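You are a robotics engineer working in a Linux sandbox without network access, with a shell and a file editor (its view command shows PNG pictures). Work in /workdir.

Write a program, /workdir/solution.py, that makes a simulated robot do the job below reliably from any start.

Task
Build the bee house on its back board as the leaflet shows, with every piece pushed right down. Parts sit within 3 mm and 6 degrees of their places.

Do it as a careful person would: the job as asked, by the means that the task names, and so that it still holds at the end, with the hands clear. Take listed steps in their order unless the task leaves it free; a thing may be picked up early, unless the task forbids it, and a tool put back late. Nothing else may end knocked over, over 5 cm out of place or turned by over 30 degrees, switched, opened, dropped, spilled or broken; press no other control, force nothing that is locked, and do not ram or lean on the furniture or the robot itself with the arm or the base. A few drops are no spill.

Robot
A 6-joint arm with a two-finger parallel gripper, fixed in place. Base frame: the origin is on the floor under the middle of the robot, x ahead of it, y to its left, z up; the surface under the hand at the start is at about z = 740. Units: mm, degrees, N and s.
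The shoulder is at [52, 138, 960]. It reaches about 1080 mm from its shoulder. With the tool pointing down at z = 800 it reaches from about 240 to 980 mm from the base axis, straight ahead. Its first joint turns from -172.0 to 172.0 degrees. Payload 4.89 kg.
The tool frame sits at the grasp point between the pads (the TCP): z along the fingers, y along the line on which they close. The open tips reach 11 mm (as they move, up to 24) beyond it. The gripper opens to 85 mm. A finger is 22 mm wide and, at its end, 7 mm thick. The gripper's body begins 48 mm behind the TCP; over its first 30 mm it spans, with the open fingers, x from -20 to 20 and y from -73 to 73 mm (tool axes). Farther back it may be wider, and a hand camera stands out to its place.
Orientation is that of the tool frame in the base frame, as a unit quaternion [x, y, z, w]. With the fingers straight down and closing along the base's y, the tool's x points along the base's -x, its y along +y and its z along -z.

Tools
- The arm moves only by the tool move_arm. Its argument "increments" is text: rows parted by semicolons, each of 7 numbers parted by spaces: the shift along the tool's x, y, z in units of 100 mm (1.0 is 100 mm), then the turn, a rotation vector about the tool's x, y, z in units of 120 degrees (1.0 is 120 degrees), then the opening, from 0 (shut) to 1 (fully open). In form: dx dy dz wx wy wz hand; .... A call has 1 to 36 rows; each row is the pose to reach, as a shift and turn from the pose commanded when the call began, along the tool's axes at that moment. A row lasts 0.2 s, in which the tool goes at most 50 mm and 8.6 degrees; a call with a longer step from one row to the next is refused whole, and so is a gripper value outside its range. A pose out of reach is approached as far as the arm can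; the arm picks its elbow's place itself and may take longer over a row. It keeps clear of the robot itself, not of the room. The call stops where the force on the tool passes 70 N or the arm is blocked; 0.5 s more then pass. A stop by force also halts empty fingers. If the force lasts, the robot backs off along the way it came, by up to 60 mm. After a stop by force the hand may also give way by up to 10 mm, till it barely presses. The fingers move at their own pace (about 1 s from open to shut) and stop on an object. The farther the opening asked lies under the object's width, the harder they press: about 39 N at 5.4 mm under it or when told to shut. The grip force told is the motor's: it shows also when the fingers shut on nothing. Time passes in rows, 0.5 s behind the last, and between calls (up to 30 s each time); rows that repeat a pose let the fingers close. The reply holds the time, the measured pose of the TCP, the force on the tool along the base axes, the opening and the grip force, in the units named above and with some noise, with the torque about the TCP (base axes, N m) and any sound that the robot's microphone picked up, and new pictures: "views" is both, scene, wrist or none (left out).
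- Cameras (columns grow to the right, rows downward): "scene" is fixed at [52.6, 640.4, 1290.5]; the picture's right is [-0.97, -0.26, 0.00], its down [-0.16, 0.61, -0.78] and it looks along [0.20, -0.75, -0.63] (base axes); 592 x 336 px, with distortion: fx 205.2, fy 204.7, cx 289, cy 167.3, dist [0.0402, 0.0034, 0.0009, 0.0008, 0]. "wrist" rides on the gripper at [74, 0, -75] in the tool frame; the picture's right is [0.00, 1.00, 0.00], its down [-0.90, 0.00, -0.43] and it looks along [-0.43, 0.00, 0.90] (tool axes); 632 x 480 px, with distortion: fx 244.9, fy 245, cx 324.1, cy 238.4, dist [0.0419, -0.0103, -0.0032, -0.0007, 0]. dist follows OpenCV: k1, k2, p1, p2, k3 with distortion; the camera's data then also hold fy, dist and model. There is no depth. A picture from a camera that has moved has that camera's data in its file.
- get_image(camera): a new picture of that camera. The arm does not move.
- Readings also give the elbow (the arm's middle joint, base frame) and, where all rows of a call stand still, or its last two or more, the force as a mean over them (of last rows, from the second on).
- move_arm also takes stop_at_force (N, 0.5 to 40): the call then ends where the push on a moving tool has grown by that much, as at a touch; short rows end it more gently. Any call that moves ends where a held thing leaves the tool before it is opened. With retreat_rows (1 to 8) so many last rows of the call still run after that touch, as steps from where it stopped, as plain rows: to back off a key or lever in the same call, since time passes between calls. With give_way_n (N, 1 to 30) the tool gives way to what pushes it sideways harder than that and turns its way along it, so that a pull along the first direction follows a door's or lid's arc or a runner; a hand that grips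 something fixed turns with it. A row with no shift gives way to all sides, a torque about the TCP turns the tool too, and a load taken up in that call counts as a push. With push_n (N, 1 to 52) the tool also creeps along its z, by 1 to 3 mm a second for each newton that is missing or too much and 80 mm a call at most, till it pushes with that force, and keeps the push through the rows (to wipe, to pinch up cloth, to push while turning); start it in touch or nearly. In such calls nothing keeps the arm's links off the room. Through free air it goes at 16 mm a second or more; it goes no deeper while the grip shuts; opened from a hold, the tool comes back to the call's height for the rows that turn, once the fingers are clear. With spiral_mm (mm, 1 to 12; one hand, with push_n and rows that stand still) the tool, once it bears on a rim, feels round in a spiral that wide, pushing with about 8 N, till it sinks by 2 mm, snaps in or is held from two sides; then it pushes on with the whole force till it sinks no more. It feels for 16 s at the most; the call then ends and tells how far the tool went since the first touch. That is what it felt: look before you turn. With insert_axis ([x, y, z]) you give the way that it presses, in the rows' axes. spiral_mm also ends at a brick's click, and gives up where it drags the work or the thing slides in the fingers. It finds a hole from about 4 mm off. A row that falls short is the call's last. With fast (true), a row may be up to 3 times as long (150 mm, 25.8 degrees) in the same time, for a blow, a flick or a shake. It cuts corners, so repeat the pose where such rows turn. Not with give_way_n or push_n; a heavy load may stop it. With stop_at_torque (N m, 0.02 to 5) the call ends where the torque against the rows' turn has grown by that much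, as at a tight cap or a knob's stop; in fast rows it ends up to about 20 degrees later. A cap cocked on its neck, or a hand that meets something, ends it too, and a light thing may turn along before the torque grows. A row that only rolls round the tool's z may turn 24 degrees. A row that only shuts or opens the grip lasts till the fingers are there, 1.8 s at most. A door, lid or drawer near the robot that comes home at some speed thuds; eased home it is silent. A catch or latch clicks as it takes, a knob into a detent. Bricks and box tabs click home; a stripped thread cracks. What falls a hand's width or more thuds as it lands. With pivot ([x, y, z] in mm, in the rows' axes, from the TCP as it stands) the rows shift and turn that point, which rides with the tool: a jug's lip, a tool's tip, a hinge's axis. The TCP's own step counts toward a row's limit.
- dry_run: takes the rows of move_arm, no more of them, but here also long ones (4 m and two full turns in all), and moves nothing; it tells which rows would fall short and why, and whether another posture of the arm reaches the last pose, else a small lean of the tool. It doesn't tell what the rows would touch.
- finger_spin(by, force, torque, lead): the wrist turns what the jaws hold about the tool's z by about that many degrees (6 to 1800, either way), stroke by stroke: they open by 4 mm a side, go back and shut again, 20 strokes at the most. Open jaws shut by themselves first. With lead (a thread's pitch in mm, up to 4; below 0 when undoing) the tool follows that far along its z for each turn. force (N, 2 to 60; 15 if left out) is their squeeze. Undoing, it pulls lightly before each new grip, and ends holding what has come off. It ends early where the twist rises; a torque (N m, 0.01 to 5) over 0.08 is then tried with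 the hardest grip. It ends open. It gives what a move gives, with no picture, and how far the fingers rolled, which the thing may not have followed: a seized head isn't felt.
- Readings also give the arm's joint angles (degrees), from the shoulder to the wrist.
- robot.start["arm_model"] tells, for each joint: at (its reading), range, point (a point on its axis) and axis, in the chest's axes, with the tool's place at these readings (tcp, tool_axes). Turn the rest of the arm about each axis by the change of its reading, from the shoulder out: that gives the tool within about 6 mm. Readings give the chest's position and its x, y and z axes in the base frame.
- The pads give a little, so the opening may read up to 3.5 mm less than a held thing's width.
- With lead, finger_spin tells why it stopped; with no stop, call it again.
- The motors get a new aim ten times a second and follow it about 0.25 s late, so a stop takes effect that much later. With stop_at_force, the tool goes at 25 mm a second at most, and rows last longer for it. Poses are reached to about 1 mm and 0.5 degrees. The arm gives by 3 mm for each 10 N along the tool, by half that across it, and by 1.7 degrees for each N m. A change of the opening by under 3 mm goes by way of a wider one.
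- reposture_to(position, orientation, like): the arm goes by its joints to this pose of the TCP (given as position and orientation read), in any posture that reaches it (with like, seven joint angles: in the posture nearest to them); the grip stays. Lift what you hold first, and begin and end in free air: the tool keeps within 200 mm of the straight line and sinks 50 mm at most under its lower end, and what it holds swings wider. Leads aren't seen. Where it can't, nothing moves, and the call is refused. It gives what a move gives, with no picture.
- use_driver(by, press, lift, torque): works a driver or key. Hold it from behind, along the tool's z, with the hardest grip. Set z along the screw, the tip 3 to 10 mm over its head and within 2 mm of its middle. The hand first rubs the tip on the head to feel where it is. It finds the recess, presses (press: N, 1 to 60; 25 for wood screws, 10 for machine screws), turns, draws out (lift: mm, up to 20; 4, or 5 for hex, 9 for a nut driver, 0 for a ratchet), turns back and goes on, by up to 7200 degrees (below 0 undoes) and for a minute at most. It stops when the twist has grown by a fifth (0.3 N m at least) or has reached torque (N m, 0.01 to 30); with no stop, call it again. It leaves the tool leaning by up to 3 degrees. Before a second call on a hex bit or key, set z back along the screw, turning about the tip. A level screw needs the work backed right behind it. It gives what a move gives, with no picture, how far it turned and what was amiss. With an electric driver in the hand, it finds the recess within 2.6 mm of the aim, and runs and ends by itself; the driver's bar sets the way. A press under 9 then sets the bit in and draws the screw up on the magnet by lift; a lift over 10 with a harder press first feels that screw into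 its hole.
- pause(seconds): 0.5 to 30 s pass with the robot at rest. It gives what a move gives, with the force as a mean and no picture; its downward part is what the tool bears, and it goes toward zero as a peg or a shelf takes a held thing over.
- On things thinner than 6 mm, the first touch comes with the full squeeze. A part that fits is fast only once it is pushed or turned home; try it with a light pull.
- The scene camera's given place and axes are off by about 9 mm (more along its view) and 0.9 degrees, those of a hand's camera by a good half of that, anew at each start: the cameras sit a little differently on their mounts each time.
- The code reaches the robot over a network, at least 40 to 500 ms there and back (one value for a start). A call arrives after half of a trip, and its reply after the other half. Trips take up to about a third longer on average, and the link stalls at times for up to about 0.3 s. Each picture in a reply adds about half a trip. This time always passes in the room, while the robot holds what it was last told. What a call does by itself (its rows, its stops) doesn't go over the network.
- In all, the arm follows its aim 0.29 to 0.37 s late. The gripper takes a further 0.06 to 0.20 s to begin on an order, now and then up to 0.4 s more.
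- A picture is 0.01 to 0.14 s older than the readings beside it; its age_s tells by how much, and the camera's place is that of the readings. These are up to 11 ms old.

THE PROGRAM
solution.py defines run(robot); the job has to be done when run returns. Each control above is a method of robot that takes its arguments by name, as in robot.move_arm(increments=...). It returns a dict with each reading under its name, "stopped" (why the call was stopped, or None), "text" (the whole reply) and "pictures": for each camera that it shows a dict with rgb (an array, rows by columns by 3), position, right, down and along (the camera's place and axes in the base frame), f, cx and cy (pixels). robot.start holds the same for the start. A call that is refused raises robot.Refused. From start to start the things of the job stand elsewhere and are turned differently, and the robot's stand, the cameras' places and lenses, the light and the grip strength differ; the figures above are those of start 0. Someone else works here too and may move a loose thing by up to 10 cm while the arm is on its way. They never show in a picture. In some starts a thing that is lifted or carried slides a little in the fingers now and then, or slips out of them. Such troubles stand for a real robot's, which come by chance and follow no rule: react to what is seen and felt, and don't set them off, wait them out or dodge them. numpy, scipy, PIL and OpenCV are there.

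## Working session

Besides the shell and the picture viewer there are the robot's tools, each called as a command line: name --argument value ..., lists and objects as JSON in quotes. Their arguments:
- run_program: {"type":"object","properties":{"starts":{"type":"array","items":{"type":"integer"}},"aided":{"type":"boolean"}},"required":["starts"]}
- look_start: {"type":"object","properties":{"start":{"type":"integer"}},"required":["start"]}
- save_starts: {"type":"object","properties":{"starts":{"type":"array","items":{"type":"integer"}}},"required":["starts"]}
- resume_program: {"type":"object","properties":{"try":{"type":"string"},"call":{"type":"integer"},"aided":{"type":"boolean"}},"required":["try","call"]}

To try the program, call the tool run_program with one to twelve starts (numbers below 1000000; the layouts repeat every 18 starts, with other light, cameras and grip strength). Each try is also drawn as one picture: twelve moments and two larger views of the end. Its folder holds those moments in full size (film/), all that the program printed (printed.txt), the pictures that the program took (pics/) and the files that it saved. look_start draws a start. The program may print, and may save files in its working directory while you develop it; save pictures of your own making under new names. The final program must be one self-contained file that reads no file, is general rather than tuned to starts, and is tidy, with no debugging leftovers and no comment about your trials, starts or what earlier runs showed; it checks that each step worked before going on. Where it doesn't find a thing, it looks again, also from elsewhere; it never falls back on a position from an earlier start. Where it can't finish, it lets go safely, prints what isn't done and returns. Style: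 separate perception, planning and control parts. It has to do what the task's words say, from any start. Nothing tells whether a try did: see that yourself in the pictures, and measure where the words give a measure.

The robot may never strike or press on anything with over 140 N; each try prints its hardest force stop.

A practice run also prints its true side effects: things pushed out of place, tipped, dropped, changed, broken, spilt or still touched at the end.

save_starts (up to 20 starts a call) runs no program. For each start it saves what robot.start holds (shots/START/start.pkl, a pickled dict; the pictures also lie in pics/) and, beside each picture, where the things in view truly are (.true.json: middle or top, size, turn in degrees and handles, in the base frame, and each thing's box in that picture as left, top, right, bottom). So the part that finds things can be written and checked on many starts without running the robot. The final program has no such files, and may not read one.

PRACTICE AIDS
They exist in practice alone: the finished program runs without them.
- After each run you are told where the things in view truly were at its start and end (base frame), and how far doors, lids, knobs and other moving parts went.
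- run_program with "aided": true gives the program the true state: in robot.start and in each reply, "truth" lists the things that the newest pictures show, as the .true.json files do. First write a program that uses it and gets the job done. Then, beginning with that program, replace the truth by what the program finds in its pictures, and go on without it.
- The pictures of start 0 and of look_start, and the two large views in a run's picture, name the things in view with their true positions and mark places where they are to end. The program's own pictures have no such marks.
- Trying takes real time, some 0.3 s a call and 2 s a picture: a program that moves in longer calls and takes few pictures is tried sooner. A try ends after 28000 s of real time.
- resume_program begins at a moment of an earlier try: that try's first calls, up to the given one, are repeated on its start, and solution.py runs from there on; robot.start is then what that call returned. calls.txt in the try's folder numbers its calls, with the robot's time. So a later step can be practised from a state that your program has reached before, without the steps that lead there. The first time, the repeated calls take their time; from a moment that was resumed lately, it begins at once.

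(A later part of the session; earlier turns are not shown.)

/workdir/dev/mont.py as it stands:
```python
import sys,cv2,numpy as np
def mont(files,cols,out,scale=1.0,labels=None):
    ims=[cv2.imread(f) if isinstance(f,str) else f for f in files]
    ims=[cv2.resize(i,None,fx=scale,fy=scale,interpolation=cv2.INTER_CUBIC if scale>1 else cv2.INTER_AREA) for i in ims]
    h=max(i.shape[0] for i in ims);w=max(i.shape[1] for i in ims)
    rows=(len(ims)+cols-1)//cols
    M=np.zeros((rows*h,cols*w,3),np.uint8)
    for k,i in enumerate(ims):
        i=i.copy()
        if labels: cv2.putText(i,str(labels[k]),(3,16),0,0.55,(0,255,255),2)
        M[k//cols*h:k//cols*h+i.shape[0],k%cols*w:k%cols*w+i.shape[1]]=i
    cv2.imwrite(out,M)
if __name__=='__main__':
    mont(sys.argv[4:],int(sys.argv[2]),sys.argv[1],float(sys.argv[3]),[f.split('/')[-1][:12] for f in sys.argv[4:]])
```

```bash
cd /workdir && cat src/35_scene.py src/40_plan.py
```

```text
# ======================================================================================
# Perception: what is where
# ======================================================================================

NOMINAL_TABLE = 740.0
WORKPLACE = ((280, -720), (1120, 880))
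HOUSE_MATCH = 0.5

# How a fitted piece differs from its place: sideways and upward (mm), and in its turn about z.
Error = collections.namedtuple("Error", "aside high spin")


class Scene:
    """All that is known about the things on the table."""

    def __init__(self):
        self.table = NOMINAL_TABLE
        self.back = None
        self.fitted = {}        # by step name, the pieces that are in the house
        self.loose = []
        self.fixtures = []      # the rack and the leaflet
        self.trodden = []       # places where things have stood, and where there is table therefore

    @property
    def house(self):
        return [self.back, *self.fitted.values()]

    @property
    def bodies(self):
        return self.house + self.loose + self.fixtures if self.back else []

    @property
    def ceiling(self):
        """A height at which the hand and its load pass over everything but the leaflet."""
        return max([self.table + HOUSE_HEIGHT] + [body.hull()[:, 2].max() for body in self.loose]) + 20

    def carrier(self, step):
        return next(body for body in self.house if body.shape is step.carrier)

    def place(self, step):
        return self.carrier(step).frame @ step.place

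    def error(self, step):
        piece, place = self.fitted[step.name], self.place(step)
        off = apply(inverse(place), piece.middle) - step.shape.height / 2 * UP
        spin = wrap(yaw_of(inverse(place) @ piece.frame), step.shape.symmetry) if step.shape.symmetry else 0.0
        return Error(np.hypot(*off[:2]), off[2], abs(spin))

    def on_house(self, body):
        """Tells whether a loose piece rests on the house or leans over it."""
        points = apply(inverse(self.back.frame), body.hull()) * (1, 1, 0) + UP
        return BACK.solids[0].distance(points).min() < 0

    def missing(self, held=None):
        """How many pieces of each shape are not accounted for."""
        counts = collections.Counter(PIECES)
        counts.subtract(body.shape for body in self.bodies + [held] if body)
        return +counts

    def find_back_board(self, views):
        found = find_standing(views, Patch(*WORKPLACE), self.table, {BACK: 1}, least=0.3)
        self.back = found[0] if found else None
        return self.back

    def calibrate(self, views):
        """Fits the camera's mount and the table's height to views of the back board from all round."""
        fit(views, [self.back], reaches=(6, 4, 3, 2, 2), calibrate=True)
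        self.table = self.back.frame[2, 3]
        return self.back.quality > GOOD_MATCH

    def find_all(self, views):
        found = find_standing(views, Patch(*WORKPLACE), self.table, {**PIECES, RACK: 1}, [self.back])
        self.loose = [body for body in found if body.shape is not RACK]
        self.fixtures = [body for body in found if body.shape is RACK]
        self.fixtures += filter(None, [find_leaflet(views, self.back, self.table)])
        self.trodden = [body.middle[:2] for body in found + [self.back]]

    def shows(self, views, body, also=(), freedom=ON_TABLE, least=GOOD_MATCH, evidence=0):
        """Tells whether the views show a body about where it is known to be; if so, refines its pose."""
        trial = Body(body.shape, body.frame)
        fit(views, [trial], [other for other in self.bodies + list(also) if other is not body], freedom)
        body.evidence, body.quality = trial.evidence, trial.quality
        if trial.quality > least and trial.evidence > evidence:
            body.frame = trial.frame
        return trial.quality > least

    def gone(self, views, body):
        """Tells whether the views should show a body clearly, and don't."""
        solids = solids_of(self.bodies)
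        edges = [each for each in (Edges(view, body, solids, 4) for view in views) if each.count]
        total = sum(each.weights.sum() for each in edges)
        near = sum(each.weights @ ((each.trust > 0) & (np.abs(each.offsets) < 2)) for each in edges)
        return total > 0.3 * body.shape.weights.sum() and near < 0.5 * total

    def match_house(self, views, motion, around, reaches=(5, 3, 2, 2)):
        """A copy of the house, moved and then fitted to the views, and how well it matches them."""
        trial = [Body(body.shape, motion @ body.frame) for body in self.house]
        return trial, fit(views, trial, around, reaches=reaches)

    def move_house(self, trial):
        for body, found in zip(self.house, trial):
            body.frame = found.frame

    def follow_house(self, views, also=()):
        """Refines the pose of the house, and tells whether the views show it; None if it is not in them."""
        trial, quality = self.match_house(views, np.eye(4), self.loose + self.fixtures + list(also))
        if sum(body.evidence for body in trial) < 60:
            return None
        if quality > HOUSE_MATCH:
            self.move_house(trial)
        return bool(quality > HOUSE_MATCH)

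    def find_house(self, views, patch, also=()):
        """Finds the house after it was moved, and tells whether it did."""
        around = [body for body in self.loose if not self.gone(views, body)] + list(also)
        home = flat_pose(0, -115, self.table) @ inverse(self.back.frame)
        model = [Body(body.shape, home @ body.frame) for body in self.house]
        matches = [self.match_house(views, motion @ home, around, (6, 4, 3, 2))
                   for motion in outline_guesses(patch, views, model, 360, {})[:5]]
        trial, quality = max(matches, key=lambda match: match[1], default=(None, 0))
        if quality > HOUSE_MATCH:
            self.move_house(trial)
        return bool(quality > HOUSE_MATCH)

    def looks_right(self, views, step):
        """Tells whether the views show a fitted piece in its place."""
        if not (self.follow_house(views) and self.shows(views, self.fitted[step.name], least=0.45)):
            return False
        error = self.error(step)
        return error.aside < 3 and error.spin < 4

    def find_fitted(self, views, step):
        """Finds a piece at its place, however high or turned it sits there, and tells whether it did."""
        piece = self.fitted[step.name]
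        others = [body for body in self.bodies if body is not piece]
        spins = range(0, piece.shape.symmetry, 6) if piece.shape in (LOG, RIDGE) else (0,)
        frames = [self.place(step) @ flat_pose(0, 0, lift, spin)
                  for lift in np.arange(0, step.entry + 2, 2) for spin in spins]
        piece.frame = frames[best_poses(views, piece.shape, frames, others).argmax()]
        return self.shows(views, piece, freedom=np.diag([3.0, 3, 3, 0.5, 0.5, 5]), least=0.45)

    def update(self, views, patch, held=None):
        """Checks the things that the views show, and looks in the patch for those that are missing."""
        also = [held] if held else []
        if self.follow_house(views, also) is False:
            self.find_house(views, Patch.around(self.back.middle, 300, 2.0), also)
        for group in (self.loose, self.fixtures):
            for body in [body for body in group if body.shape is not LEAFLET and patch.holds(body.middle)]:
                if not self.shows(views_of(views, body), body, also) and body.evidence > 40:
                    group.remove(body)
        wanted = self.missing(held)
        wanted[RACK] = 1 - sum(body.shape is RACK for body in self.fixtures)
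        for body in find_standing(views, patch, self.table, +wanted, self.bodies):
            (self.fixtures if body.shape is RACK else self.loose).append(body)

    def find_strays(self, views, patch, held=None):
        """Looks in the patch for missing pieces that have fallen over, on the table or on other things."""
        floors = [(patch, 0, ON_TABLE, {})]
        for body in [self.back] + [body for body in self.fixtures if body.shape is RACK]:
            if patch.holds(body.middle, 100):
                heights = [RACK.height] if body.shape is RACK else [
                    BACK_THICKNESS, BACK_THICKNESS + PEG_HEIGHT, *([46, HOUSE_HEIGHT] if self.fitted else [])]
                top, spectra = Patch.around(body.middle, 170), {}
                floors += [(top, height, ANY_POSE, spectra) for height in heights]
        for area, height, freedom, spectra in floors:
            for shape, count in self.missing(held).items():
                matches = find_fallen(views, area, self.table + height, shape, self.bodies, freedom, spectra)
                self.loose += best_apart(matches, self.bodies, count)


def measure_hold(view, piece, hold):
    """The pose of a held piece in the tool's frame, starting from the expected one, or None."""
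    shape, axes = piece.shape, np.kron(np.eye(2), view.tool[:3, :3])
    spin = np.array([1, 1.5, 1]) * {CONE: 0, TUBE: 1 - np.abs(hold[:3, 2])}.get(shape, 1)
    steady = Body(shape, view.tool @ hold)
    fit([view], [steady], freedom=axes @ np.diag([3, 1, 0, *spin]))
    best = steady
    if shape is not CONE and steady.quality < 0.8:
        slides = [view.tool @ shifted(about(15 * UP, turn((0, 1, 0), tilt)), (x, 0, z)) @ hold
                  for tilt in range(-30, 31, 3) for x in range(-8, 9, 2) for z in range(-6, 17, 2)]
        for index in np.argsort(-best_poses([view], shape, slides, blur=2.0))[:30:5]:
            trial = Body(shape, slides[index])
            fit([view], [trial], freedom=axes @ np.diag([3, 1, 2, *(2 * spin)]))
            if trial.quality > max(best.quality, steady.quality + 0.15):
                best = trial
    piece.quality = best.quality
    return inverse(view.tool) @ best.frame if best.quality > 0.45 else None


# ======================================================================================
# Planning
# ======================================================================================

DOWN = np.diag([-1.0, 1.0, -1.0])       # the tool pointing down, with the camera on the robot's side
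ARM_AXIS = np.array([60.0, 0.0, 960.0])  # the first joint's axis, at the height of the shoulder
ARM_OFFSET, ARM_LENGTH, WRIST_LINK, HAND_LENGTH = 134.4, 817.0, 100.0, 242.0
ROOMY = 4.0                             # a clearance that needs no improving


def arm_bearing(position, approach):
    """The first joint's angle for a tool at this position whose z is approach."""
    wrist = position - HAND_LENGTH * approach - ARM_AXIS
    return np.degrees(np.arctan2(wrist[1], wrist[0]) - np.arcsin(min(ARM_OFFSET / np.hypot(*wrist[:2]), 1)))


def arm_posture(tool):
    """How far the arm is stretched (mm), and the last joint's angle."""
    across = turn(UP, arm_bearing(tool[:3, 3], tool[:3, 2]))[:, 1]
    link = unit(np.cross(across, tool[:3, 2]))
    forearm_end = tool[:3, 3] - HAND_LENGTH * tool[:3, 2] + WRIST_LINK * link - ARM_AXIS - ARM_OFFSET * across
    return np.linalg.norm(forearm_end), np.degrees(np.arctan2(-link @ tool[:3, 1], link @ tool[:3, 0]))


def reachable(tool, margin=8.0):
    stretch, roll = arm_posture(tool)
    return 150 < stretch < ARM_LENGTH - margin and abs(roll) < 165


def lean_of(tool):
    return angle_between(tool[:3, 2], -UP)


def tool_pose(position, yaw=0.0, lean=(0, 0, 0)):
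    """The tool pointing down, turned by yaw and then leant by a rotation vector."""
    return pose(turn(lean, 1) @ turn(UP, yaw) @ DOWN, position)


def line(start, goal, stride, swing=7.5):
    """Evenly spaced poses from start to goal, rolling the way that the last joint allows."""
    def settings(tool):
        lean = unit(np.cross(-UP, tool[:3, 2])) * lean_of(tool)
        yaw = yaw_of(turn(lean, -1) @ tool[:3, :3] @ DOWN)
        return np.r_[tool[:3, 3], lean, wrap(arm_bearing(tool[:3, 3], tool[:3, 2]) - yaw)]

    def between(share):
        now = first + share * (last - first)
        return tool_pose(now[:3], arm_bearing(now[:3], turn(now[3:6], 1) @ -UP) - now[6], now[3:6])

    first, last = settings(start), settings(goal)
    for count in itertools.count(max(1, int(np.ceil(np.linalg.norm((last - first)[:3]) / stride)))):
        poses = [between(share) for share in np.linspace(0, 1, count + 1)]
        if all(np.linalg.norm(rotation_vector(a[:3, :3].T @ b[:3, :3])) < swing for a, b in zip(poses, poses[1:])):
            return poses[1:]


def clearance(points, solids, table, enough=ROOMY):
    """The least distance, up to enough, from the points to the solids and the table."""
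    least = min(enough, points[:, 2].min() - table)
    low, high = points.min(axis=0), points.max(axis=0)
    for solid in solids:
        if np.linalg.norm(solid.centre - np.clip(solid.centre, low, high)) < solid.radius + least:
            near = points[np.abs(points - solid.centre).max(axis=1) < solid.radius + enough]
            least = min(least, solid.distance(near).min(initial=enough))
    return least


def hand_clearance(tool, gap, solids, table, enough=ROOMY):
    return clearance(apply(tool, hand_points(round(gap))), solids, table, enough)


def raised(tool, load, height):
    """The tool's pose, raised till no point of the hand or the load (tool frame) is under the height."""
    lowest = apply(tool, np.vstack([hand_points(0)[::7], load]))[:, 2].min()
    return shifted(tool, max(height - lowest, 0) * UP)


def route(start, goal, load, scene, stride):
    """Poses that lead from start to goal over everything on the table and round the leaflet."""
    def eased(poses):
        return poses[:-1] + line(([start] + poses)[-2], poses[-1], 14)

    ceiling = scene.ceiling
    tall = solids_of(body for body in scene.fixtures if body.shape is LEAFLET)
    points = np.vstack([hand_points(FULL_GAP)[::3], load])
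    first, last = raised(start, load, ceiling), raised(goal, load, ceiling)
    for back in range(0, 301, 50):
        corners = [first, *(shifted(end, (-back, 0, 0)) for end in (first, last) if back), last]
        across = [raised(tool, load, ceiling) for a, b in zip(corners, corners[1:]) for tool in line(a, b, stride)]
        room = [clearance(apply(tool, points), tall, -np.inf, 20) for tool in [first, last] + across]
        if min(room) >= min(room[:2]) - 1:
            break
    rise = line(start, first, 12) + [first] if first[2, 3] > start[2, 3] + 5 else []
    return eased(rise + across) + (line(last, goal, 12) if last[2, 3] > goal[2, 3] else [])


def viewpoint(target, distance, scene, load, yaw=0.0, pitch=0.0):
    """A pose in reach, pitched further forward if need be, from which the camera sees the target."""
    outward = turn(UP, arm_bearing(target, -UP))
    sight = np.array([76.0, 0, -80]) + distance * unit(np.array([-0.22, 0, 1]))
    tall = solids_of(body for body in scene.fixtures if body.shape is LEAFLET)
    for more in range(0, 51, 5):
        axes = turn(outward[:, 1], -more) @ turn(UP, yaw) @ turn((0, 1, 0), -pitch) @ DOWN
        tool = raised(pose(axes, target - axes @ sight), load, scene.ceiling)
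        if reachable(tool) and hand_clearance(tool, FULL_GAP, tall, scene.table, 15) >= 15:
            return tool
    return None


# A grasp: the tool's pose in the piece's frame before and after the fingers close, and the width between them.
Grasp = collections.namedtuple("Grasp", "take hold width cost")
# A release: the pose that the piece goes to, how far over it the fingers let go, and their opening there.
Release = collections.namedtuple("Release", "goal short gap cost")
Transfer = collections.namedtuple("Transfer", "piece grasp gap release cost")


def closing_lines(piece):
    """The level directions along which the fingers can close on a piece, with its width there."""
    shape, axes = piece.shape, piece.frame[:3, :3].T
    if shape in ROUND and abs(axes[2, 2]) > 0.9:
        lines = [(turn(axes[2], yaw) @ axes[0], shape.width) for yaw in range(0, 180, 15)]
    elif shape in ROUND:
        lines = [(unit(np.cross(axes[2], UP)), shape.width)]
    else:
        sizes = (shape.length, shape.width, shape.height)[:2 if shape is RIDGE else 3]
        lines = [(axis, size) for axis, size in zip(axes, sizes) if abs(axis[2]) < 0.5 and size < 65]
    return [(sign * axis, width) for axis, width in lines for sign in (1, -1)]


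def grasps_on(piece, leans=(0,), tips=(0,)):
    """Grasps from above, the best first.

    Leans are the hand's turns about the line of closing. Tips are its turns across that line, which
    the piece follows as the fingers close.
    """
    shape, axes, to_piece, grasps = piece.shape, piece.frame[:3, :3].T, inverse(piece.frame), []
    for closing, width in closing_lines(piece):
        # Across the line of closing, the piece's own axes: the one nearer to level, and the one nearer to up.
        first = axes[2] if abs(axes[2] @ closing) < 0.5 else axes[0]
        level, up = sorted((first, np.cross(first, closing)), key=lambda axis: abs(axis[2]))
        up = up * np.sign(up[2])
        long, tall = np.ptp(piece.hull() @ np.c_[level, up], axis=0) / 2
        if shape is CONE:
            spots = [(apply(piece.frame, shape.ball[0]) + rise * up, 0.1 * abs(rise)) for rise in (0, 3)]
        else:
            depths = (15, 10, 6) if tall > 20 else (tall - 2, tall - 5, tall - 8)
            reach = max(long - 10, 0) * (shape not in ROUND or abs(axes[2] @ level) > 0.9)
            spots = [(piece.middle + shift * level + (tall - depth) * up,
                      0.02 * abs(shift) + (shift / 40) ** 2 + 0.1 * (depths[0] - depth))
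                     for shift in np.linspace(-reach, reach, 2 * int(np.ceil(reach / 9)) + 1) for depth in depths]
        for lean, tip, (spot, cost) in itertools.product(leans, tips, spots):
            approach = turn(closing, lean) @ -up
            hold = pose(np.c_[np.cross(closing, approach), closing, approach],
                        spot - (finger_tip(width) - 8) * approach)
            grasps.append(Grasp(to_piece @ about(spot, turn(level, tip)) @ hold, to_piece @ hold, width,
                                cost + 0.05 * abs(lean)))
    return sorted(grasps, key=lambda grasp: grasp.cost)


def awkwardness(tool):
    """A small cost that keeps the camera on the robot's side of the hand."""
    return 0.6 * (1 + tool[..., 0, 0])


def best_opening(tool, width, spares, solids, table, wanted):
    """Of the spare openings (each with its cost), the best for the hand at this pose: its cost and gap."""
    if lean_of(tool) > 56 or not (reachable(tool) and reachable(shifted(tool, 85 * UP), 2)):
        return np.inf, None
    if hand_clearance(tool, width, (), table) < 1:
        return np.inf, None
    options = []
    for spare, cost in spares:
        gap = min(width + spare, FULL_GAP)
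        room = hand_clearance(tool, gap, solids, table, wanted)
        options.append((cost + 0.5 * (wanted - room) ** 2 if room > 0.5 else np.inf, gap))
        if room >= wanted:
            break
    return min(options)


class Destination:
    """The poses at one of which a piece is to be let go. On pegs it may be let go a little short."""

    def __init__(self, goals, solids, table, most_lean, shorts=(0,)):
        self.goals, self.solids, self.table = np.array(goals), solids, table
        self.most_lean, self.shorts, self.openings = most_lean, shorts, {}

    @classmethod
    def in_house(cls, step, piece, scene, most_lean):
        goals = [scene.place(step) @ twin for twin in twins(step.shape)]
        return cls(goals, solids_of(scene.bodies, piece), scene.table, most_lean,
                   (0, 0.35 * step.entry, 0.65 * step.entry))

    @classmethod
    def on_table(cls, spot, piece, scene, turns):
        """Poses at a spot from which the piece stands after so many turns in the hand."""
        shape, solids = piece.shape, solids_of(scene.bodies, piece)
        rests = [rest @ twin for rest in resting_poses(shape) if turns_needed(shape, rest) == turns
                 for twin in twins(shape) if shape not in ROUND or twin[0, 0] > 0.99]
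        goals = [flat_pose(*spot, yaw) @ rest for rest in rests for yaw in range(0, 360, 30)]
        goals = [goal for goal in goals if clearance(Body(shape, goal).hull(), solids, -np.inf, 15) >= 15]
        return cls(np.reshape(goals, (-1, 4, 4)), solids, scene.table, 56)

    def costs(self, hold):
        puts = self.goals @ hold
        upright = (-puts[:, 2, 2] > np.cos(np.radians(self.most_lean))) & (np.abs(puts[:, 2, 1]) < 0.15)
        return np.where(upright, awkwardness(puts), np.inf)

    def release(self, hold, width, limit=np.inf):
        """The best release, of those that cost less than the limit, for a tool at this pose in the piece's frame."""
        best, costs = None, self.costs(hold)
        for short, index in itertools.product(self.shorts, np.argsort(costs)[:24]):
            cost = costs[index] + 0.08 * short
            if cost < limit:
                tool = shifted(self.goals[index] @ hold, short * UP)
                key = np.round(tool + 0.0123, 1).tobytes()
                if key not in self.openings:
                    self.openings[key] = best_opening(tool, width, ((10, 0), (6, 0.3), (3.5, 0.8)),
                                                      self.solids, self.table, 2.5)
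                more, gap = self.openings[key]
                if cost + more < limit:
                    limit = cost + more
                    best = Release(self.goals[index], short, gap, limit)
        return best


def plan_transfer(piece, grasps, destination, scene):
    """The best way to take a piece and to let it go at the destination, or None."""
    solids, spares = solids_of(scene.bodies), ((24, 0), (16, 0.2), (36, 0.4), (11, 0.8), (7, 2))
    best, least = None, np.inf
    for grasp in grasps:
        take = piece.frame @ grasp.take
        cost = grasp.cost + awkwardness(take)
        if cost + destination.costs(grasp.hold).min(initial=np.inf) < least - 0.1:
            more, gap = best_opening(take, grasp.width, spares, solids, scene.table, ROOMY)
            release = destination.release(grasp.hold, grasp.width, least - cost - more) if cost + more < least else None
            if release:
                least = cost + more + release.cost
                best = Transfer(piece, grasp, gap, release, least)
    return best


def cheapest(plans):
    """The first of the plans that leaves little to wish for, or else the best; None if there is none."""
    best = None
    for plan in filter(None, plans):
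        best = plan if best is None or plan.cost < best.cost else best
        if best.cost < 0.7:
            break
    return best


def free_spots(piece, scene, avoid):
    """Roomy places on the table, well within reach, the best for the piece first."""
    outline = cv2.convexHull(np.array(scene.trodden, np.float32))[:, 0].astype(float)
    spots = np.mgrid[300:900:25, -700:900:25, 0:1].reshape(3, -1).T + 0.0
    stretch = np.linalg.norm(spots[:, :2] - ARM_AXIS[:2], axis=1)
    spots = spots[(stretch > 380) & (stretch < 780) & (Solid.prism(outline, -99, 99).distance(spots) < -10)]
    spots[:, 2] = scene.table
    room = np.min([np.linalg.norm(spots[:, :2] - spot[:2], axis=1) for spot in avoid]
                  + [solid.distance(np.c_[spots[:, :2], np.full(len(spots), min(solid.centre[2], scene.table + 30))])
                     for solid in solids_of(scene.bodies, piece)], axis=0)
    costs = np.linalg.norm(spots - piece.middle, axis=1) + 8 * np.maximum(piece.shape.length / 2 + 60 - room, 0)
    return spots[np.argsort(costs)[:24:4]]


def plan_fitting(piece, step, scene, leans=(0,)):
    """The best way to put a piece straight into the house, or None."""
    if turns_needed(piece.shape, piece.frame):
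        return None
    destination = Destination.in_house(step, piece, scene, max(leans) + 4)
    return plan_transfer(piece, grasps_on(piece, leans), destination, scene)


def plan_staging(piece, scene, avoid):
    """The best way to set a piece down where it is easier to take, and nearer to standing, or None."""
    turns = max(turns_needed(piece.shape, piece.frame) - 1, 0)
    destinations = [Destination.on_table(spot, piece, scene, turns) for spot in free_spots(piece, scene, avoid)]
    far = np.linalg.norm((piece.middle - ARM_AXIS)[:2]) > 850
    for tip in range(0, 46 if far else 1, 9):
        grasps = grasps_on(piece, (*range(-50, 51, 10), -45, 45), {-tip, tip})
        grasps = [grasp for grasp in grasps if reachable(piece.frame @ grasp.take)]
        for destination in destinations[:2 if far else None]:
            plan = plan_transfer(piece, grasps, destination, scene)
            if plan:
                return plan
    return None
```

```bash
cd /workdir && cat src/50_arm.py src/60_job.py
```

```text
# ======================================================================================
# Control
# ======================================================================================

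class Arm:
    """Moves the tool through poses of the base frame, and keeps the newest readings."""

    MOST_ROWS = 36

    def __init__(self, robot):
        self.robot, self.mount = robot, Mount()
        self.read(robot.start)
        self.aim, self.opening = self.tool, FULL_GAP        # what the robot was last told

    def read(self, reply):
        self.reply, self.gap = reply, reply["finger_gap"]
        self.tool = pose(Rotation.from_quat(reply["orientation"]).as_matrix(), reply["position"])

    def view(self):
        """The picture that came with the last move."""
        return View(self.reply, self.tool, self.mount)

    def look(self):
        """A new picture."""
        self.follow([self.aim], look=True)
        return self.view()

    def sync(self):
        """Takes the measured pose for the commanded one, so that the next move makes up for the difference."""
        self.aim = self.tool

    def follow(self, poses, look=False, **options):
        """Goes through the poses, and tells whether it came to the last one."""
        poses = list(poses) + poses[-1:] * look
        for first in range(0, len(poses), self.MOST_ROWS):
            part = poses[first:first + self.MOST_ROWS]
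            steps = [inverse(self.aim) @ frame for frame in part]
            rows = [(*step[:3, 3] / 100, *rotation_vector(step[:3, :3]) / 120, self.opening / FULL_GAP)
                    for step in steps]
            text = "; ".join(" ".join(f"{value:.5f}" for value in row) for row in rows)
            try:
                self.read(self.robot.move_arm(increments=text, views="wrist" if look else "none", **options))
            except self.robot.Refused:
                return False
            cut_short = bool(self.reply["stopped"]) or "out of reach" in self.reply["text"]
            self.aim = self.tool if cut_short or "push_n" in options else part[-1]
            if cut_short:
                return False
        return True

    def feel(self, goals, force=6.0):
        """Goes slowly through the goals, and tells whether it got there without a touch."""
        poses = [self.aim]
        for goal in goals:
            poses += line(poses[-1], goal, 4.5, swing=2)
        return self.follow(poses[1:], stop_at_force=force)

    def feel_through(self, coarse, fine):
        """Feels through two sets of goals; with the second it makes up for its error in the first."""
        if not self.feel(coarse):
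            return False
        self.sync()
        return self.feel(fine)

    def feel_for_hole(self, force):
        """Feels round in a spiral till the held piece sinks, and pushes it down."""
        down = self.aim[:3, :3].T @ -UP
        self.follow([self.aim] * 3, push_n=force, spiral_mm=4, insert_axis=down.round(4).tolist())

    def set_opening(self, opening):
        self.opening = float(np.clip(opening, 0, FULL_GAP))
        self.follow([self.aim])


# ======================================================================================
# The job
# ======================================================================================

PUSH = 9.0          # the force with which pieces are pushed down
SEATED = 1.8        # a piece that is felt no higher than this over its place is right down
ENGAGED = 4.5       # a piece that has gone this far past its entry is on its pegs or in its hole
MOST_EFFORTS = 14   # for each step


class Setback(Exception):
    """Things are not as they were thought to be around a place, which has to be looked at."""

    def __init__(self, what, place):
        super().__init__(what)
        self.place = place


class Builder:
    """Carries out the leaflet's steps."""

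    def __init__(self, robot):
        self.arm, self.scene = Arm(robot), Scene()
        self.held, self.hold, self.width = None, None, None     # the piece in hand, its pose there, its width
        self.failed_spots = [np.zeros(2)]

    # Moving and looking

    @property
    def load(self):
        """Points of the held piece in the tool's frame."""
        return Body(self.held.shape, self.hold).hull() if self.held else np.zeros((0, 3))

    @property
    def in_hand(self):
        return [self.held] if self.held else []

    def track_load(self):
        """Follows the held piece, and notices when it has left the hand."""
        if self.held:
            self.held.frame = self.arm.tool @ self.hold
            if self.arm.gap < min(self.width - 6, 0.7 * self.width) or "left the tool" in self.arm.reply["text"]:
                piece, self.held = self.held, None
                self.arm.set_opening(self.width + 10)
                raise Setback(f"the {piece.shape.name} slipped out", piece.middle)

    def travel(self, goal, opening=None):
        """Goes to a pose over the things on the table, and returns the view from there."""
        arm = self.arm
        if opening is not None and not self.held:
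            if raised(arm.aim, self.load, self.scene.ceiling)[2, 3] > arm.aim[2, 3] + 10:
                self.rise()
            arm.opening = opening
        arrived = arm.follow(route(arm.aim, goal, self.load, self.scene, 32 if self.held else 46), look=True)
        self.track_load()
        if not arrived:
            raise Setback("the arm was stopped on its way", arm.tool[:3, 3])
        return arm.view()

    def rise(self, opening=None):
        """Goes straight up till hand and load are over everything, after setting the opening if one is given."""
        arm = self.arm
        arm.opening = arm.opening if opening is None else opening
        top = raised(arm.aim, self.load, self.scene.ceiling)
        near = shifted(arm.aim, min(top[2, 3] - arm.aim[2, 3], 24) * UP)
        arm.follow([arm.aim] + line(arm.aim, near, 8) + line(near, top, 16), look=True)
        self.track_load()
        return arm.view()

    def views_of_places(self, places, distance=270):
        """Views of places on the table, each given as x, y and the tool's yaw and pitch."""
        tools = [viewpoint(np.array([x, y, self.scene.table + 25]), distance, self.scene, self.load, *turns)
                 for x, y, *turns in places]
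        return [self.travel(tool, FULL_GAP) for tool in tools if tool is not None]

    def views_from_all_round(self, body, distance):
        turns = ((0, 20), (80, 0), (130, 5), (0, -12), (-60, 5), (-120, 0))
        return self.views_of_places([(*body.middle[:2], *each) for each in turns], distance)

    def survey(self):
        """Looks over the table, calibrates the camera and finds the kit."""
        scene, views = Scene(), []
        for x, pitch, ys in ((430, -8, range(700, -501, -200)), (740, 0, range(-500, 701, 200))):
            for y in ys:
                tool = tool_pose((x, y, NOMINAL_TABLE + 260), lean=(0, -pitch, 0))
                while not reachable(tool):
                    tool = shifted(tool, (-10, 0, 0))
                views.append(self.travel(tool))
        calibrate_on_fingers(views)
        if not scene.find_back_board(views):
            raise Setback("the back board is not found", None)
        views += self.views_from_all_round(scene.back, 260)
        if not scene.calibrate(views):
            raise Setback("the back board is not seen clearly", None)
        scene.find_all(views)
        self.scene = scene
        if scene.missing():
            far = self.views_of_places([(950, y) for y in range(700, -601, -185)], 300)
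            scene.update(views + far, Patch(*WORKPLACE))

    def search(self, place=None):
        """Brings the scene up to date around a place, or else all over the table."""
        if place is None:
            rows = [[(x, y) for y in range(-550, 751, 185)] for x in (400, 580, 760, 940)]
            places = [each for count, row in enumerate(rows) for each in row[::-1 if count % 2 else 1]]
            patch = Patch(*WORKPLACE)
        else:
            places, patch = ring(90, 6, *place[:2]), Patch.around(place, 230)
        views = self.views_of_places(places)
        self.scene.update(views, patch, self.held)
        self.scene.find_strays(views, patch, self.held)

    # Taking and putting

    def take(self, plan):
        """Picks a piece up, once it is seen to be where the plan has it."""
        arm, scene, piece, grasp = self.arm, self.scene, plan.piece, plan.grasp
        tool = piece.frame @ grasp.take
        view = self.travel(raised(shifted(tool, -70 * tool[:3, 2]), self.load, scene.ceiling), plan.gap)
        if not scene.shows([view], piece, least=0.52 if piece.shape in ROUND + (RIDGE,) else GOOD_MATCH):
            raise Setback(f"the {piece.shape.name} is not where it was", piece.middle)
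        for other in scene.loose:
            if other is not piece and np.linalg.norm(other.middle - piece.middle) < 200 and scene.gone([view], other):
                raise Setback(f"the {other.shape.name} is not where it was", other.middle)
        if np.linalg.norm(scene.back.middle - piece.middle) < 220 and scene.follow_house([view]) is False:
            raise Setback("the house is not where it was", scene.back.middle)
        tool = piece.frame @ grasp.take
        above = raised(tool, self.load, scene.ceiling - 12)
        if lean_of(tool) > 5:
            arm.follow(line(arm.aim, above, 15))
        if not arm.feel_through([above, shifted(tool, 16 * UP)], [tool]):
            raise Setback(f"the hand touched something at the {piece.shape.name}", piece.middle)
        arm.set_opening(0)
        if abs(arm.gap - grasp.width + 1) > 4.5:
            arm.set_opening(plan.gap)
            raise Setback(f"the fingers missed the {piece.shape.name}", piece.middle)
        miss = (inverse(tool) @ arm.tool)[:3, 3]
        self.held, self.hold, self.width = piece, shifted(inverse(grasp.hold), -miss * (1, 0, 1)), arm.gap
        scene.loose.remove(piece)

    def check_hold(self, view):
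        """Measures how the piece lies in the fingers."""
        hold = measure_hold(view, self.held, self.hold)
        if hold is not None:
            self.hold, self.held.frame = hold, view.tool @ hold

    def check_house(self, view, step):
        """Measures where the house is, and the part of it that takes the step's piece."""
        scene = self.scene
        if scene.follow_house([view], self.in_hand) is False:
            raise Setback("the house is not where it was", scene.back.middle)
        scene.shows([view], scene.carrier(step), self.in_hand, least=0.6, evidence=60)

    def let_go(self, opening):
        """Opens the fingers and rises; returns the view from above."""
        self.held = None
        return self.rise(opening)

    def line_up(self, step):
        """Brings the held piece over its place; returns the release there, or None if there is none."""
        scene = self.scene
        for _ in range(3):
            release = Destination.in_house(step, self.held, scene, 45).release(inverse(self.hold), self.width)
            if not release:
                return None
            twin, put = inverse(scene.place(step)) @ release.goal, release.goal @ inverse(self.hold)
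            view = self.travel(raised(put, self.load, scene.ceiling))
            self.check_hold(view)
            self.check_house(view, step)
            goal = scene.place(step) @ twin
            change = inverse(put) @ goal @ inverse(self.hold)
            if np.linalg.norm(change[:3, 3]) < 6 and np.linalg.norm(rotation_vector(change[:3, :3])) < 4:
                return release._replace(goal=goal)
        return None

    def lower(self, step, release):
        """Lowers the held piece onto its pegs or into its hole; returns how high over its place it stops."""
        arm, put = self.arm, release.goal @ inverse(self.hold)
        aside = self.scene.carrier(step).frame[:3, :3] @ step.aside
        entry = shifted(put, step.entry * UP)
        start = max(arm.aim[2, 3] - entry[2, 3] - 10, 16)
        if arm.feel_through([shifted(entry, aside + rise * UP) for rise in (start, 14)],
                            [shifted(entry, rise * UP) for rise in (9, 3)]):
            arm.sync()
            arm.feel([shifted(entry, UP), shifted(put, (release.short or -5) * UP)], PUSH)
        self.track_load()
        over_entry = arm.tool[2, 3] - entry[2, 3]
        if over_entry > 12:
            raise Setback("something is in the way in the house", self.scene.back.middle)
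        if over_entry > -ENGAGED:
            self.check_house(arm.look(), step)
            arm.feel_for_hole(PUSH)
            self.track_load()
        return arm.tool[2, 3] - put[2, 3]

    def fit_held(self, step):
        """Puts the held piece into the house, or else back on the table."""
        for _ in range(3):
            release = self.line_up(step)
            if not release:
                break
            height = self.lower(step, release)
            if height < step.entry - ENGAGED:
                self.held.frame = release.goal
                self.scene.fitted[step.name] = self.held
                in_place = self.scene.looks_right([self.let_go(release.gap)], step)
                if not in_place or not -2.5 < height < SEATED and self.press(step) > SEATED:
                    self.inspect()
                return
        self.put_aside()

    def press(self, step):
        """Pushes a fitted piece down with the shut fingers; returns how high it is then felt to stand."""
        arm, scene = self.arm, self.scene
        place = scene.place(step)
        top = apply(place, step.shape.height * UP) + finger_tip(0) * UP
        tool = min((tool_pose(top, yaw_of(place) + yaw) for yaw in (0, 180)), key=awkwardness)
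        self.travel(raised(tool, self.load, scene.ceiling + step.entry - 12), 0)
        arm.set_opening(0)
        arm.feel([shifted(tool, -5 * UP)], PUSH)
        height = arm.tool[2, 3] - tool[2, 3]
        self.rise()
        return height

    def set_down(self, release):
        """Puts the held piece on the table."""
        arm, scene = self.arm, self.scene
        self.check_hold(self.travel(raised(release.goal @ inverse(self.hold), self.load, scene.ceiling)))
        put = release.goal @ inverse(self.hold)
        arm.feel([raised(put, self.load, scene.ceiling - 10), shifted(put, -20 * UP)], 4)
        self.track_load()
        if arm.tool[2, 3] - put[2, 3] > 11:
            self.failed_spots.append(release.goal[:2, 3])
            raise Setback("something is in the way on the table", release.goal[:3, 3])
        self.held.frame = shifted(release.goal, (arm.tool - put)[:3, 3] * (1, 1, 0))
        scene.loose.append(self.held)
        self.let_go(release.gap)

    def put_aside(self):
        """Puts the held piece on the table, as nearly standing as the grip allows."""
        for turns, spot in itertools.product(range(3), free_spots(self.held, self.scene, self.failed_spots)):
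            destination = Destination.on_table(spot, self.held, self.scene, turns)
            release = destination.release(inverse(self.hold), self.width)
            if release:
                return self.set_down(release)
        self.put_anyhow()

    def put_anyhow(self):
        """Lowers the held piece at a free spot, just as it lies in the fingers, and lets it go when it touches."""
        arm, scene = self.arm, self.scene
        spot = free_spots(self.held, scene, self.failed_spots)[0]
        self.travel(raised(shifted(arm.aim, spot - self.held.middle), self.load, scene.ceiling))
        arm.feel([shifted(arm.aim, (scene.table - scene.ceiling - 20) * UP)], 4)
        self.let_go(self.width + 20)
        raise Setback("a piece was put down anyhow", spot)

    # The steps

    def advance(self, step):
        """Does the next thing that the step needs."""
        scene = self.scene
        if self.held:
            return self.fit_held(step) if self.held.shape is step.shape else self.put_aside()
        pieces = ([body for body in scene.loose if scene.on_house(body)]
                  or [body for body in scene.loose if body.shape is step.shape])
        if not pieces:
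            return self.search()
        plan = cheapest(plan_fitting(piece, step, scene) for piece in pieces if piece.shape is step.shape)
        if plan:
            self.take(plan)
            return self.fit_held(step)
        nearest = sorted(scene.loose, key=lambda body: min(np.linalg.norm(body.middle - each.middle) for each in pieces))
        avoid = self.failed_spots + [piece.middle for piece in pieces]
        plan = next(filter(None, (plan_staging(piece, scene, avoid) for piece in nearest[:len(pieces) + 3])), None)
        if not plan:
            return self.search(pieces[0].middle)
        self.take(plan)
        self.set_down(plan.release)

    def inspect(self):
        """Looks at the house from all round, pushes down what stands high and gives up what sits wrongly.

        Tells whether all was in order.
        """
        scene, in_order = self.scene, True
        views = self.views_from_all_round(scene.back, 230)
        if not scene.follow_house(views):
            raise Setback("the house is not where it was", scene.back.middle)
        steps = [step for step in STEPS if step.name in scene.fitted]
        for step in [step for step in steps if step is steps[-1] or step.shape not in BUILT_IN]:
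            if not scene.find_fitted(views, step):
                del scene.fitted[step.name]
                raise Setback(f"the {step.name} is not in its place", scene.back.middle)
            error = scene.error(step)
            if error.aside > 3.5 or error.spin > 5 or error.high > step.entry - 4:
                scene.loose.append(scene.fitted.pop(step.name))
                in_order = False
            elif error.high > SEATED and self.press(step) > SEATED:
                in_order = False
        return in_order

    def build(self):
        """Builds the house; tells whether it was seen to be complete."""
        efforts, doubtful = collections.Counter(), None
        while True:
            step = next((step for step in STEPS if step.name not in self.scene.fitted), None)
            name = "survey" if not self.scene.back else step.name if step else "inspection"
            efforts[name] += 1
            if efforts[name] > MOST_EFFORTS:
                return False
            try:
                place, doubtful = doubtful, None
                if not self.scene.back:
                    self.survey()
                elif place is not None:
                    self.search(place)
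                elif step:
                    self.advance(step)
                elif self.inspect():
                    return True
            except Setback as setback:
                print(f"{name}: {setback}")
                doubtful = setback.place

    def withdraw(self):
        """Puts down what is still held, and takes the hand well clear."""
        for _ in range(4):
            try:
                if self.held:
                    self.put_aside()
                self.travel(tool_pose((430, 100, self.scene.table + 260)), FULL_GAP)
                return
            except Setback as setback:
                print(f"withdrawing: {setback}")


def run(robot):
    builder = Builder(robot)
    complete = builder.build()
    builder.withdraw()
    left = [step.name for step in STEPS if step.name not in builder.scene.fitted]
    print("The bee house is built." if complete else f"Not done: {', '.join(left) or 'the last check'}.")
```

```bash
cd /workdir && cat dev/lib.py dev/trace.py dev/build.py
```

```text
import glob,pickle,sys,time
sys.path.insert(0,'/workdir/dev')
for _f in sorted(glob.glob('/workdir/src/*.py')): exec(compile(open(_f).read(),_f,'exec'))
from mont import mont
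def note(*a): print('   #',*a)
np.set_printoptions(precision=2,suppress=True,linewidth=200)
def toolof(r): return pose(Rotation.from_quat(r['orientation']).as_matrix(),r['position'])
def load(path):
    L=pickle.load(open(glob.glob(path+'/log.pkl')[0],'rb'));m=Mount()
    return L,[View(r,toolof(r),m) for r in L[1:] if 'wrist' in r['pictures']],m
def draw(view,bodies,others=(),s=2,crop=None):
    im=cv2.resize(np.ascontiguousarray(view.rgb[:,:,::-1]),None,fx=s,fy=s,interpolation=cv2.INTER_CUBIC)
    S=[x for b in list(bodies)+list(others) for x in b.solids()]
    for b in bodies:
        P=visible_edges(view,b,S)[0]
        for q in view.project(P): cv2.circle(im,tuple(int(v) for v in np.round((q+.5)*s-.5)),1,(0,255,0) if b.quality>0.5 else (0,0,255),-1)
    if crop: im=im[crop[2]*s:crop[3]*s,crop[0]*s:crop[1]*s]
    return im
SH={'bee house back board':BACK,**{s.name:s for s in PIECES}}
def truth_bodies(T):
    out=[]
    for t in T:
        if t['name'] not in SH: continue
        s=SH[t['name']];f=flat_pose(*t['centre'][:2],t['foot_top_z'][0],t['yaw'])
        if s is BACK: f=f@flat_pose(0,-115,0)
        out.append(Body(s,f))
    return out
def loadp(path):
    f=open(glob.glob(path+'/log.pks')[0],'rb');L=[]
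    while True:
        try: L.append(pickle.load(f))
        except Exception: break
    return L
def getview(L,n,m): return View(L[n],toolof(L[n]),m)
def pics(L): return [i for i,r in enumerate(L) if i and 'wrist' in r.get('pictures',{})]
def calib(L,n=20,ns=14):
    m=Mount();V=[getview(L,i,m) for i in pics(L)[:n]]
    calibrate_on_fingers(V[:ns])
    B=[b for b in truth_bodies(L[0]['truth'])]
    fit(V,B,reaches=(6,4,3,2,2),calibrate=True)
    return m,V,B
def crop(L,n,box=(200,130,450,400),s=2.4):
    im=np.ascontiguousarray(np.asarray(L[n]['pictures']['wrist']['rgb'])[box[1]:box[3],box[0]:box[2],2::-1])
    im=cv2.resize(im,None,fx=s,fy=s,interpolation=cv2.INTER_CUBIC);cv2.putText(im,str(n),(5,22),0,0.8,(0,255,255),2);return im
def tr(L,n,name):
    return [(t['centre'],t['tilt'],t['yaw']) for t in L[n].get('truth',[]) if name in t['name']]
import os
def mount_of(run):
    L=loadp(run);m=Mount();f=glob.glob(run)[0]+'/mount.pkl'
    if os.path.exists(f): m.correction,table,back=pickle.load(open(f,'rb'))
    else:
        V=[getview(L,i,m) for i in pics(L)[:20]];calibrate_on_fingers(V[:14]);sc=Scene()
        sc.back=[b for b in truth_bodies(L[0]['truth']) if b.shape is BACK][0];sc.calibrate(V)
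        table,back=sc.table,sc.back.frame;pickle.dump((m.correction,table,back),open(f,'wb'))
    return L,m,table,back
def events(run): return pickle.load(open(glob.glob(run)[0]+'/events.pkl','rb'))
def run_of(run):
    L=loadp(run);E=events(run);m=Mount();m.correction=[e for e in E if e['kind']=='survey'][-1]['mount']
    return L,E,m
ALL={s.name:s for s in list(PIECES)+[BACK,RACK,LEAFLET]}
def scene_of(st):
    sc=Scene();sc.table=st['table'];sc.back=Body(BACK,st['back']);sc.trodden=st['trodden']
    sc.fitted={k:Body([s for s in STEPS if s.name==k][0].shape,f) for k,f in st['fitted'].items()}
    sc.loose=[Body(ALL[n],f) for n,f in st['loose']];sc.fixtures=[Body(ALL[n],f) for n,f in st['fixtures']]
    return sc
def held_truth(L,n,name):
    T=toolof(L[n]);c=[t for t in L[n].get('truth',[]) if t['name']==name]
    if not c: return None
    t=min(c,key=lambda t:np.linalg.norm(np.array(t['centre'])-T[:3,3]))
    return apply(inverse(T),t['centre']),t['tilt']


import pickle as _pk, time as _time
class _Traced:
    def __init__(s, r):
        s.r = r; s.start = r.start; s.Refused = r.Refused; s.f = open('trace.txt', 'w'); s.n = 0
        s.pk = open('log.pks', 'wb'); _pk.dump(r.start, s.pk)
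    def __getattr__(s, name):
        def call(**kw):
            try: rep = getattr(s.r, name)(**kw)
            except s.Refused as e:
                note('REFUSED', e); raise
            s.n += 1
            opts = {k: v for k, v in kw.items() if k not in ('increments', 'views', 'camera', 'insert_axis')}
            rows = kw.get('increments', '').split(';')
            extra = [l for l in rep['text'].split('\n') if l.split(':')[0] not in ('time', 'position', 'orientation', 'ft_force', 'mean force', 'ft_torque', 'finger_gap', 'grasp_force', 'joint angles', 'elbow', 'chest position', 'chest axes', "joints allow a turn about the tool's z of")]
            s.f.write(f"{s.n} t={rep.get('time')} n={len(rows)} {opts} p={rep.get('position')} F={rep.get('ft_force')} gap={rep.get('finger_gap')} g={rep.get('grasp_force')} {(rep.get('stopped') or '')[:60]} {' | '.join(e for e in extra if not e.startswith('stopped'))[:200]}\n"); s.f.flush()
            d = dict(rep); d['n'] = s.n; _pk.dump(d, s.pk); s.pk.flush()
            return rep
        return call
def note(*a):
    _T.f.write('   # ' + ' '.join(f'{x:.2f}' if isinstance(x, float) else str(x) for x in a).replace('np.float64', '') + '\n'); _T.f.flush()
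_EV = []
def _event(kind, **kw):
    _EV.append(dict(kind=kind, n=_T.n, **kw)); _pk.dump(_EV, open('events.pkl', 'wb'))
def _wrap(owner, name, before=None, after=None):
    f = owner[name] if isinstance(owner, dict) else getattr(owner, name)
    def g(*a, **k):
        b = before(*a, **k) if before else None
        r = f(*a, **k)
        if after: after(b, r, *a, **k)
        return r
    if isinstance(owner, dict): owner[name] = g
    else: setattr(owner, name, g)
def _state(sc):
    return dict(table=sc.table, back=sc.back.frame, fitted={k: b.frame for k, b in sc.fitted.items()}, loose=[(b.shape.name, b.frame) for b in sc.loose], fixtures=[(b.shape.name, b.frame) for b in sc.fixtures], trodden=sc.trodden)
_wrap(Setback, '__init__', lambda s, w, p: note('SETBACK', w, p))
_wrap(Builder, 'survey', None, lambda b, r, s: (note('survey', s.scene.table, s.arm.mount.correction[:3, 3], dict((k.name, n) for k, n in s.scene.missing().items()), [b.shape.name for b in s.scene.fixtures], min(b.quality for b in s.scene.loose)), _event('survey', mount=s.arm.mount.correction, scene=_state(s.scene))))
_wrap(Builder, 'advance', lambda s, st: (note('=====', st.name), _event('advance', step=st.name, scene=_state(s.scene))))
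_wrap(Builder, 'search', lambda s, p=None: (_event('search', place=p, scene=_state(s.scene), held=s.held and (s.held.shape.name, s.hold)), set(map(id, s.scene.loose)))[1], lambda b, r, s, p=None: note('searched', p, 'missing', dict((k.name, n) for k, n in s.scene.missing(s.held).items()), 'new', [(x.shape.name, x.middle, round(angle_between(x.frame[:3, 2], UP)), round(x.quality, 2)) for x in s.scene.loose if id(x) not in b], 'house', s.scene.back.middle))
_wrap(Builder, 'take', lambda s, p: (note('plan', p.piece.shape.name, p.piece.middle, 'hold', p.grasp.hold[:3, 3], 'lean', lean_of(p.piece.frame @ p.grasp.take), 'gap', p.gap, 'to', p.release.goal[:3, 3], np.array(p.release[1:]), p.cost), p.piece.frame)[1],
      lambda b, r, s, p: (note('took', 'moved', (p.piece.frame - b)[:3, 3], 'q', p.piece.quality, 'miss', (s.hold - inverse(p.grasp.hold))[:3, 3]), _event('took', shape=p.piece.shape.name, hold=s.hold)))
_wrap(globals(), 'measure_hold', None, lambda b, r, v, p, h: (note('hold', *(('NOT SEEN',) if r is None else (apply(r, p.shape.height / 2 * UP) - apply(h, p.shape.height / 2 * UP), rotation_vector(r[:3, :3] @ h[:3, :3].T))), p.quality), _event('hold', shape=p.shape.name, before=h, after=r)))
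_wrap(Builder, 'check_house', lambda s, v, st: s.scene.place(st), lambda b, r, s, v, st: note('place', (s.scene.place(st) - b)[:3, 3], yaw_of(s.scene.place(st)) - yaw_of(b), 'carrier q', s.scene.carrier(st).quality, s.scene.carrier(st).evidence))
_wrap(Scene, 'match_house', None, lambda b, r, *a, **k: r[1] < 0.65 and note('house q', r[1], sum(x.evidence for x in r[0])))
_wrap(Builder, 'lower', None, lambda b, r, s, st, rel: note('lowered', (s.arm.tool - rel.goal @ inverse(s.hold))[:3, 3]))
_wrap(Scene, 'looks_right', None, lambda b, r, s, v, st: note('after', r, np.array(s.error(st)), s.fitted[st.name].quality))
_wrap(Scene, 'find_fitted', None, lambda b, r, s, v, st: note('inspect', st.name, r, np.array(s.error(st)), s.fitted[st.name].quality))
_wrap(Scene, 'shows', None, lambda b, r, s, v, body, *a, **k: r or body.shape in (BACK, BLOCK) or note('not shown', body.shape.name, body.middle, body.quality, body.evidence))
_wrap(Builder, 'press', None, lambda b, r, s, st: note('pressed', st.name, r))
_wrap(Builder, 'set_down', lambda s, r: note('set down', r.goal[:3, 3]))
_run = run
def run(robot):
    global _T
    np.set_printoptions(precision=2, suppress=True, linewidth=200)
    _T = _Traced(robot)
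    try: _run(_T); print('calls', _T.n)
    except Exception:
        import traceback; note(traceback.format_exc()); print(traceback.format_exc()[-600:])
import glob,sys
open('/workdir/solution.py','w').write(''.join(open(f).read() for f in sorted(glob.glob('/workdir/src/*.py')))+''.join(open(f).read() for f in sys.argv[1:]))
```

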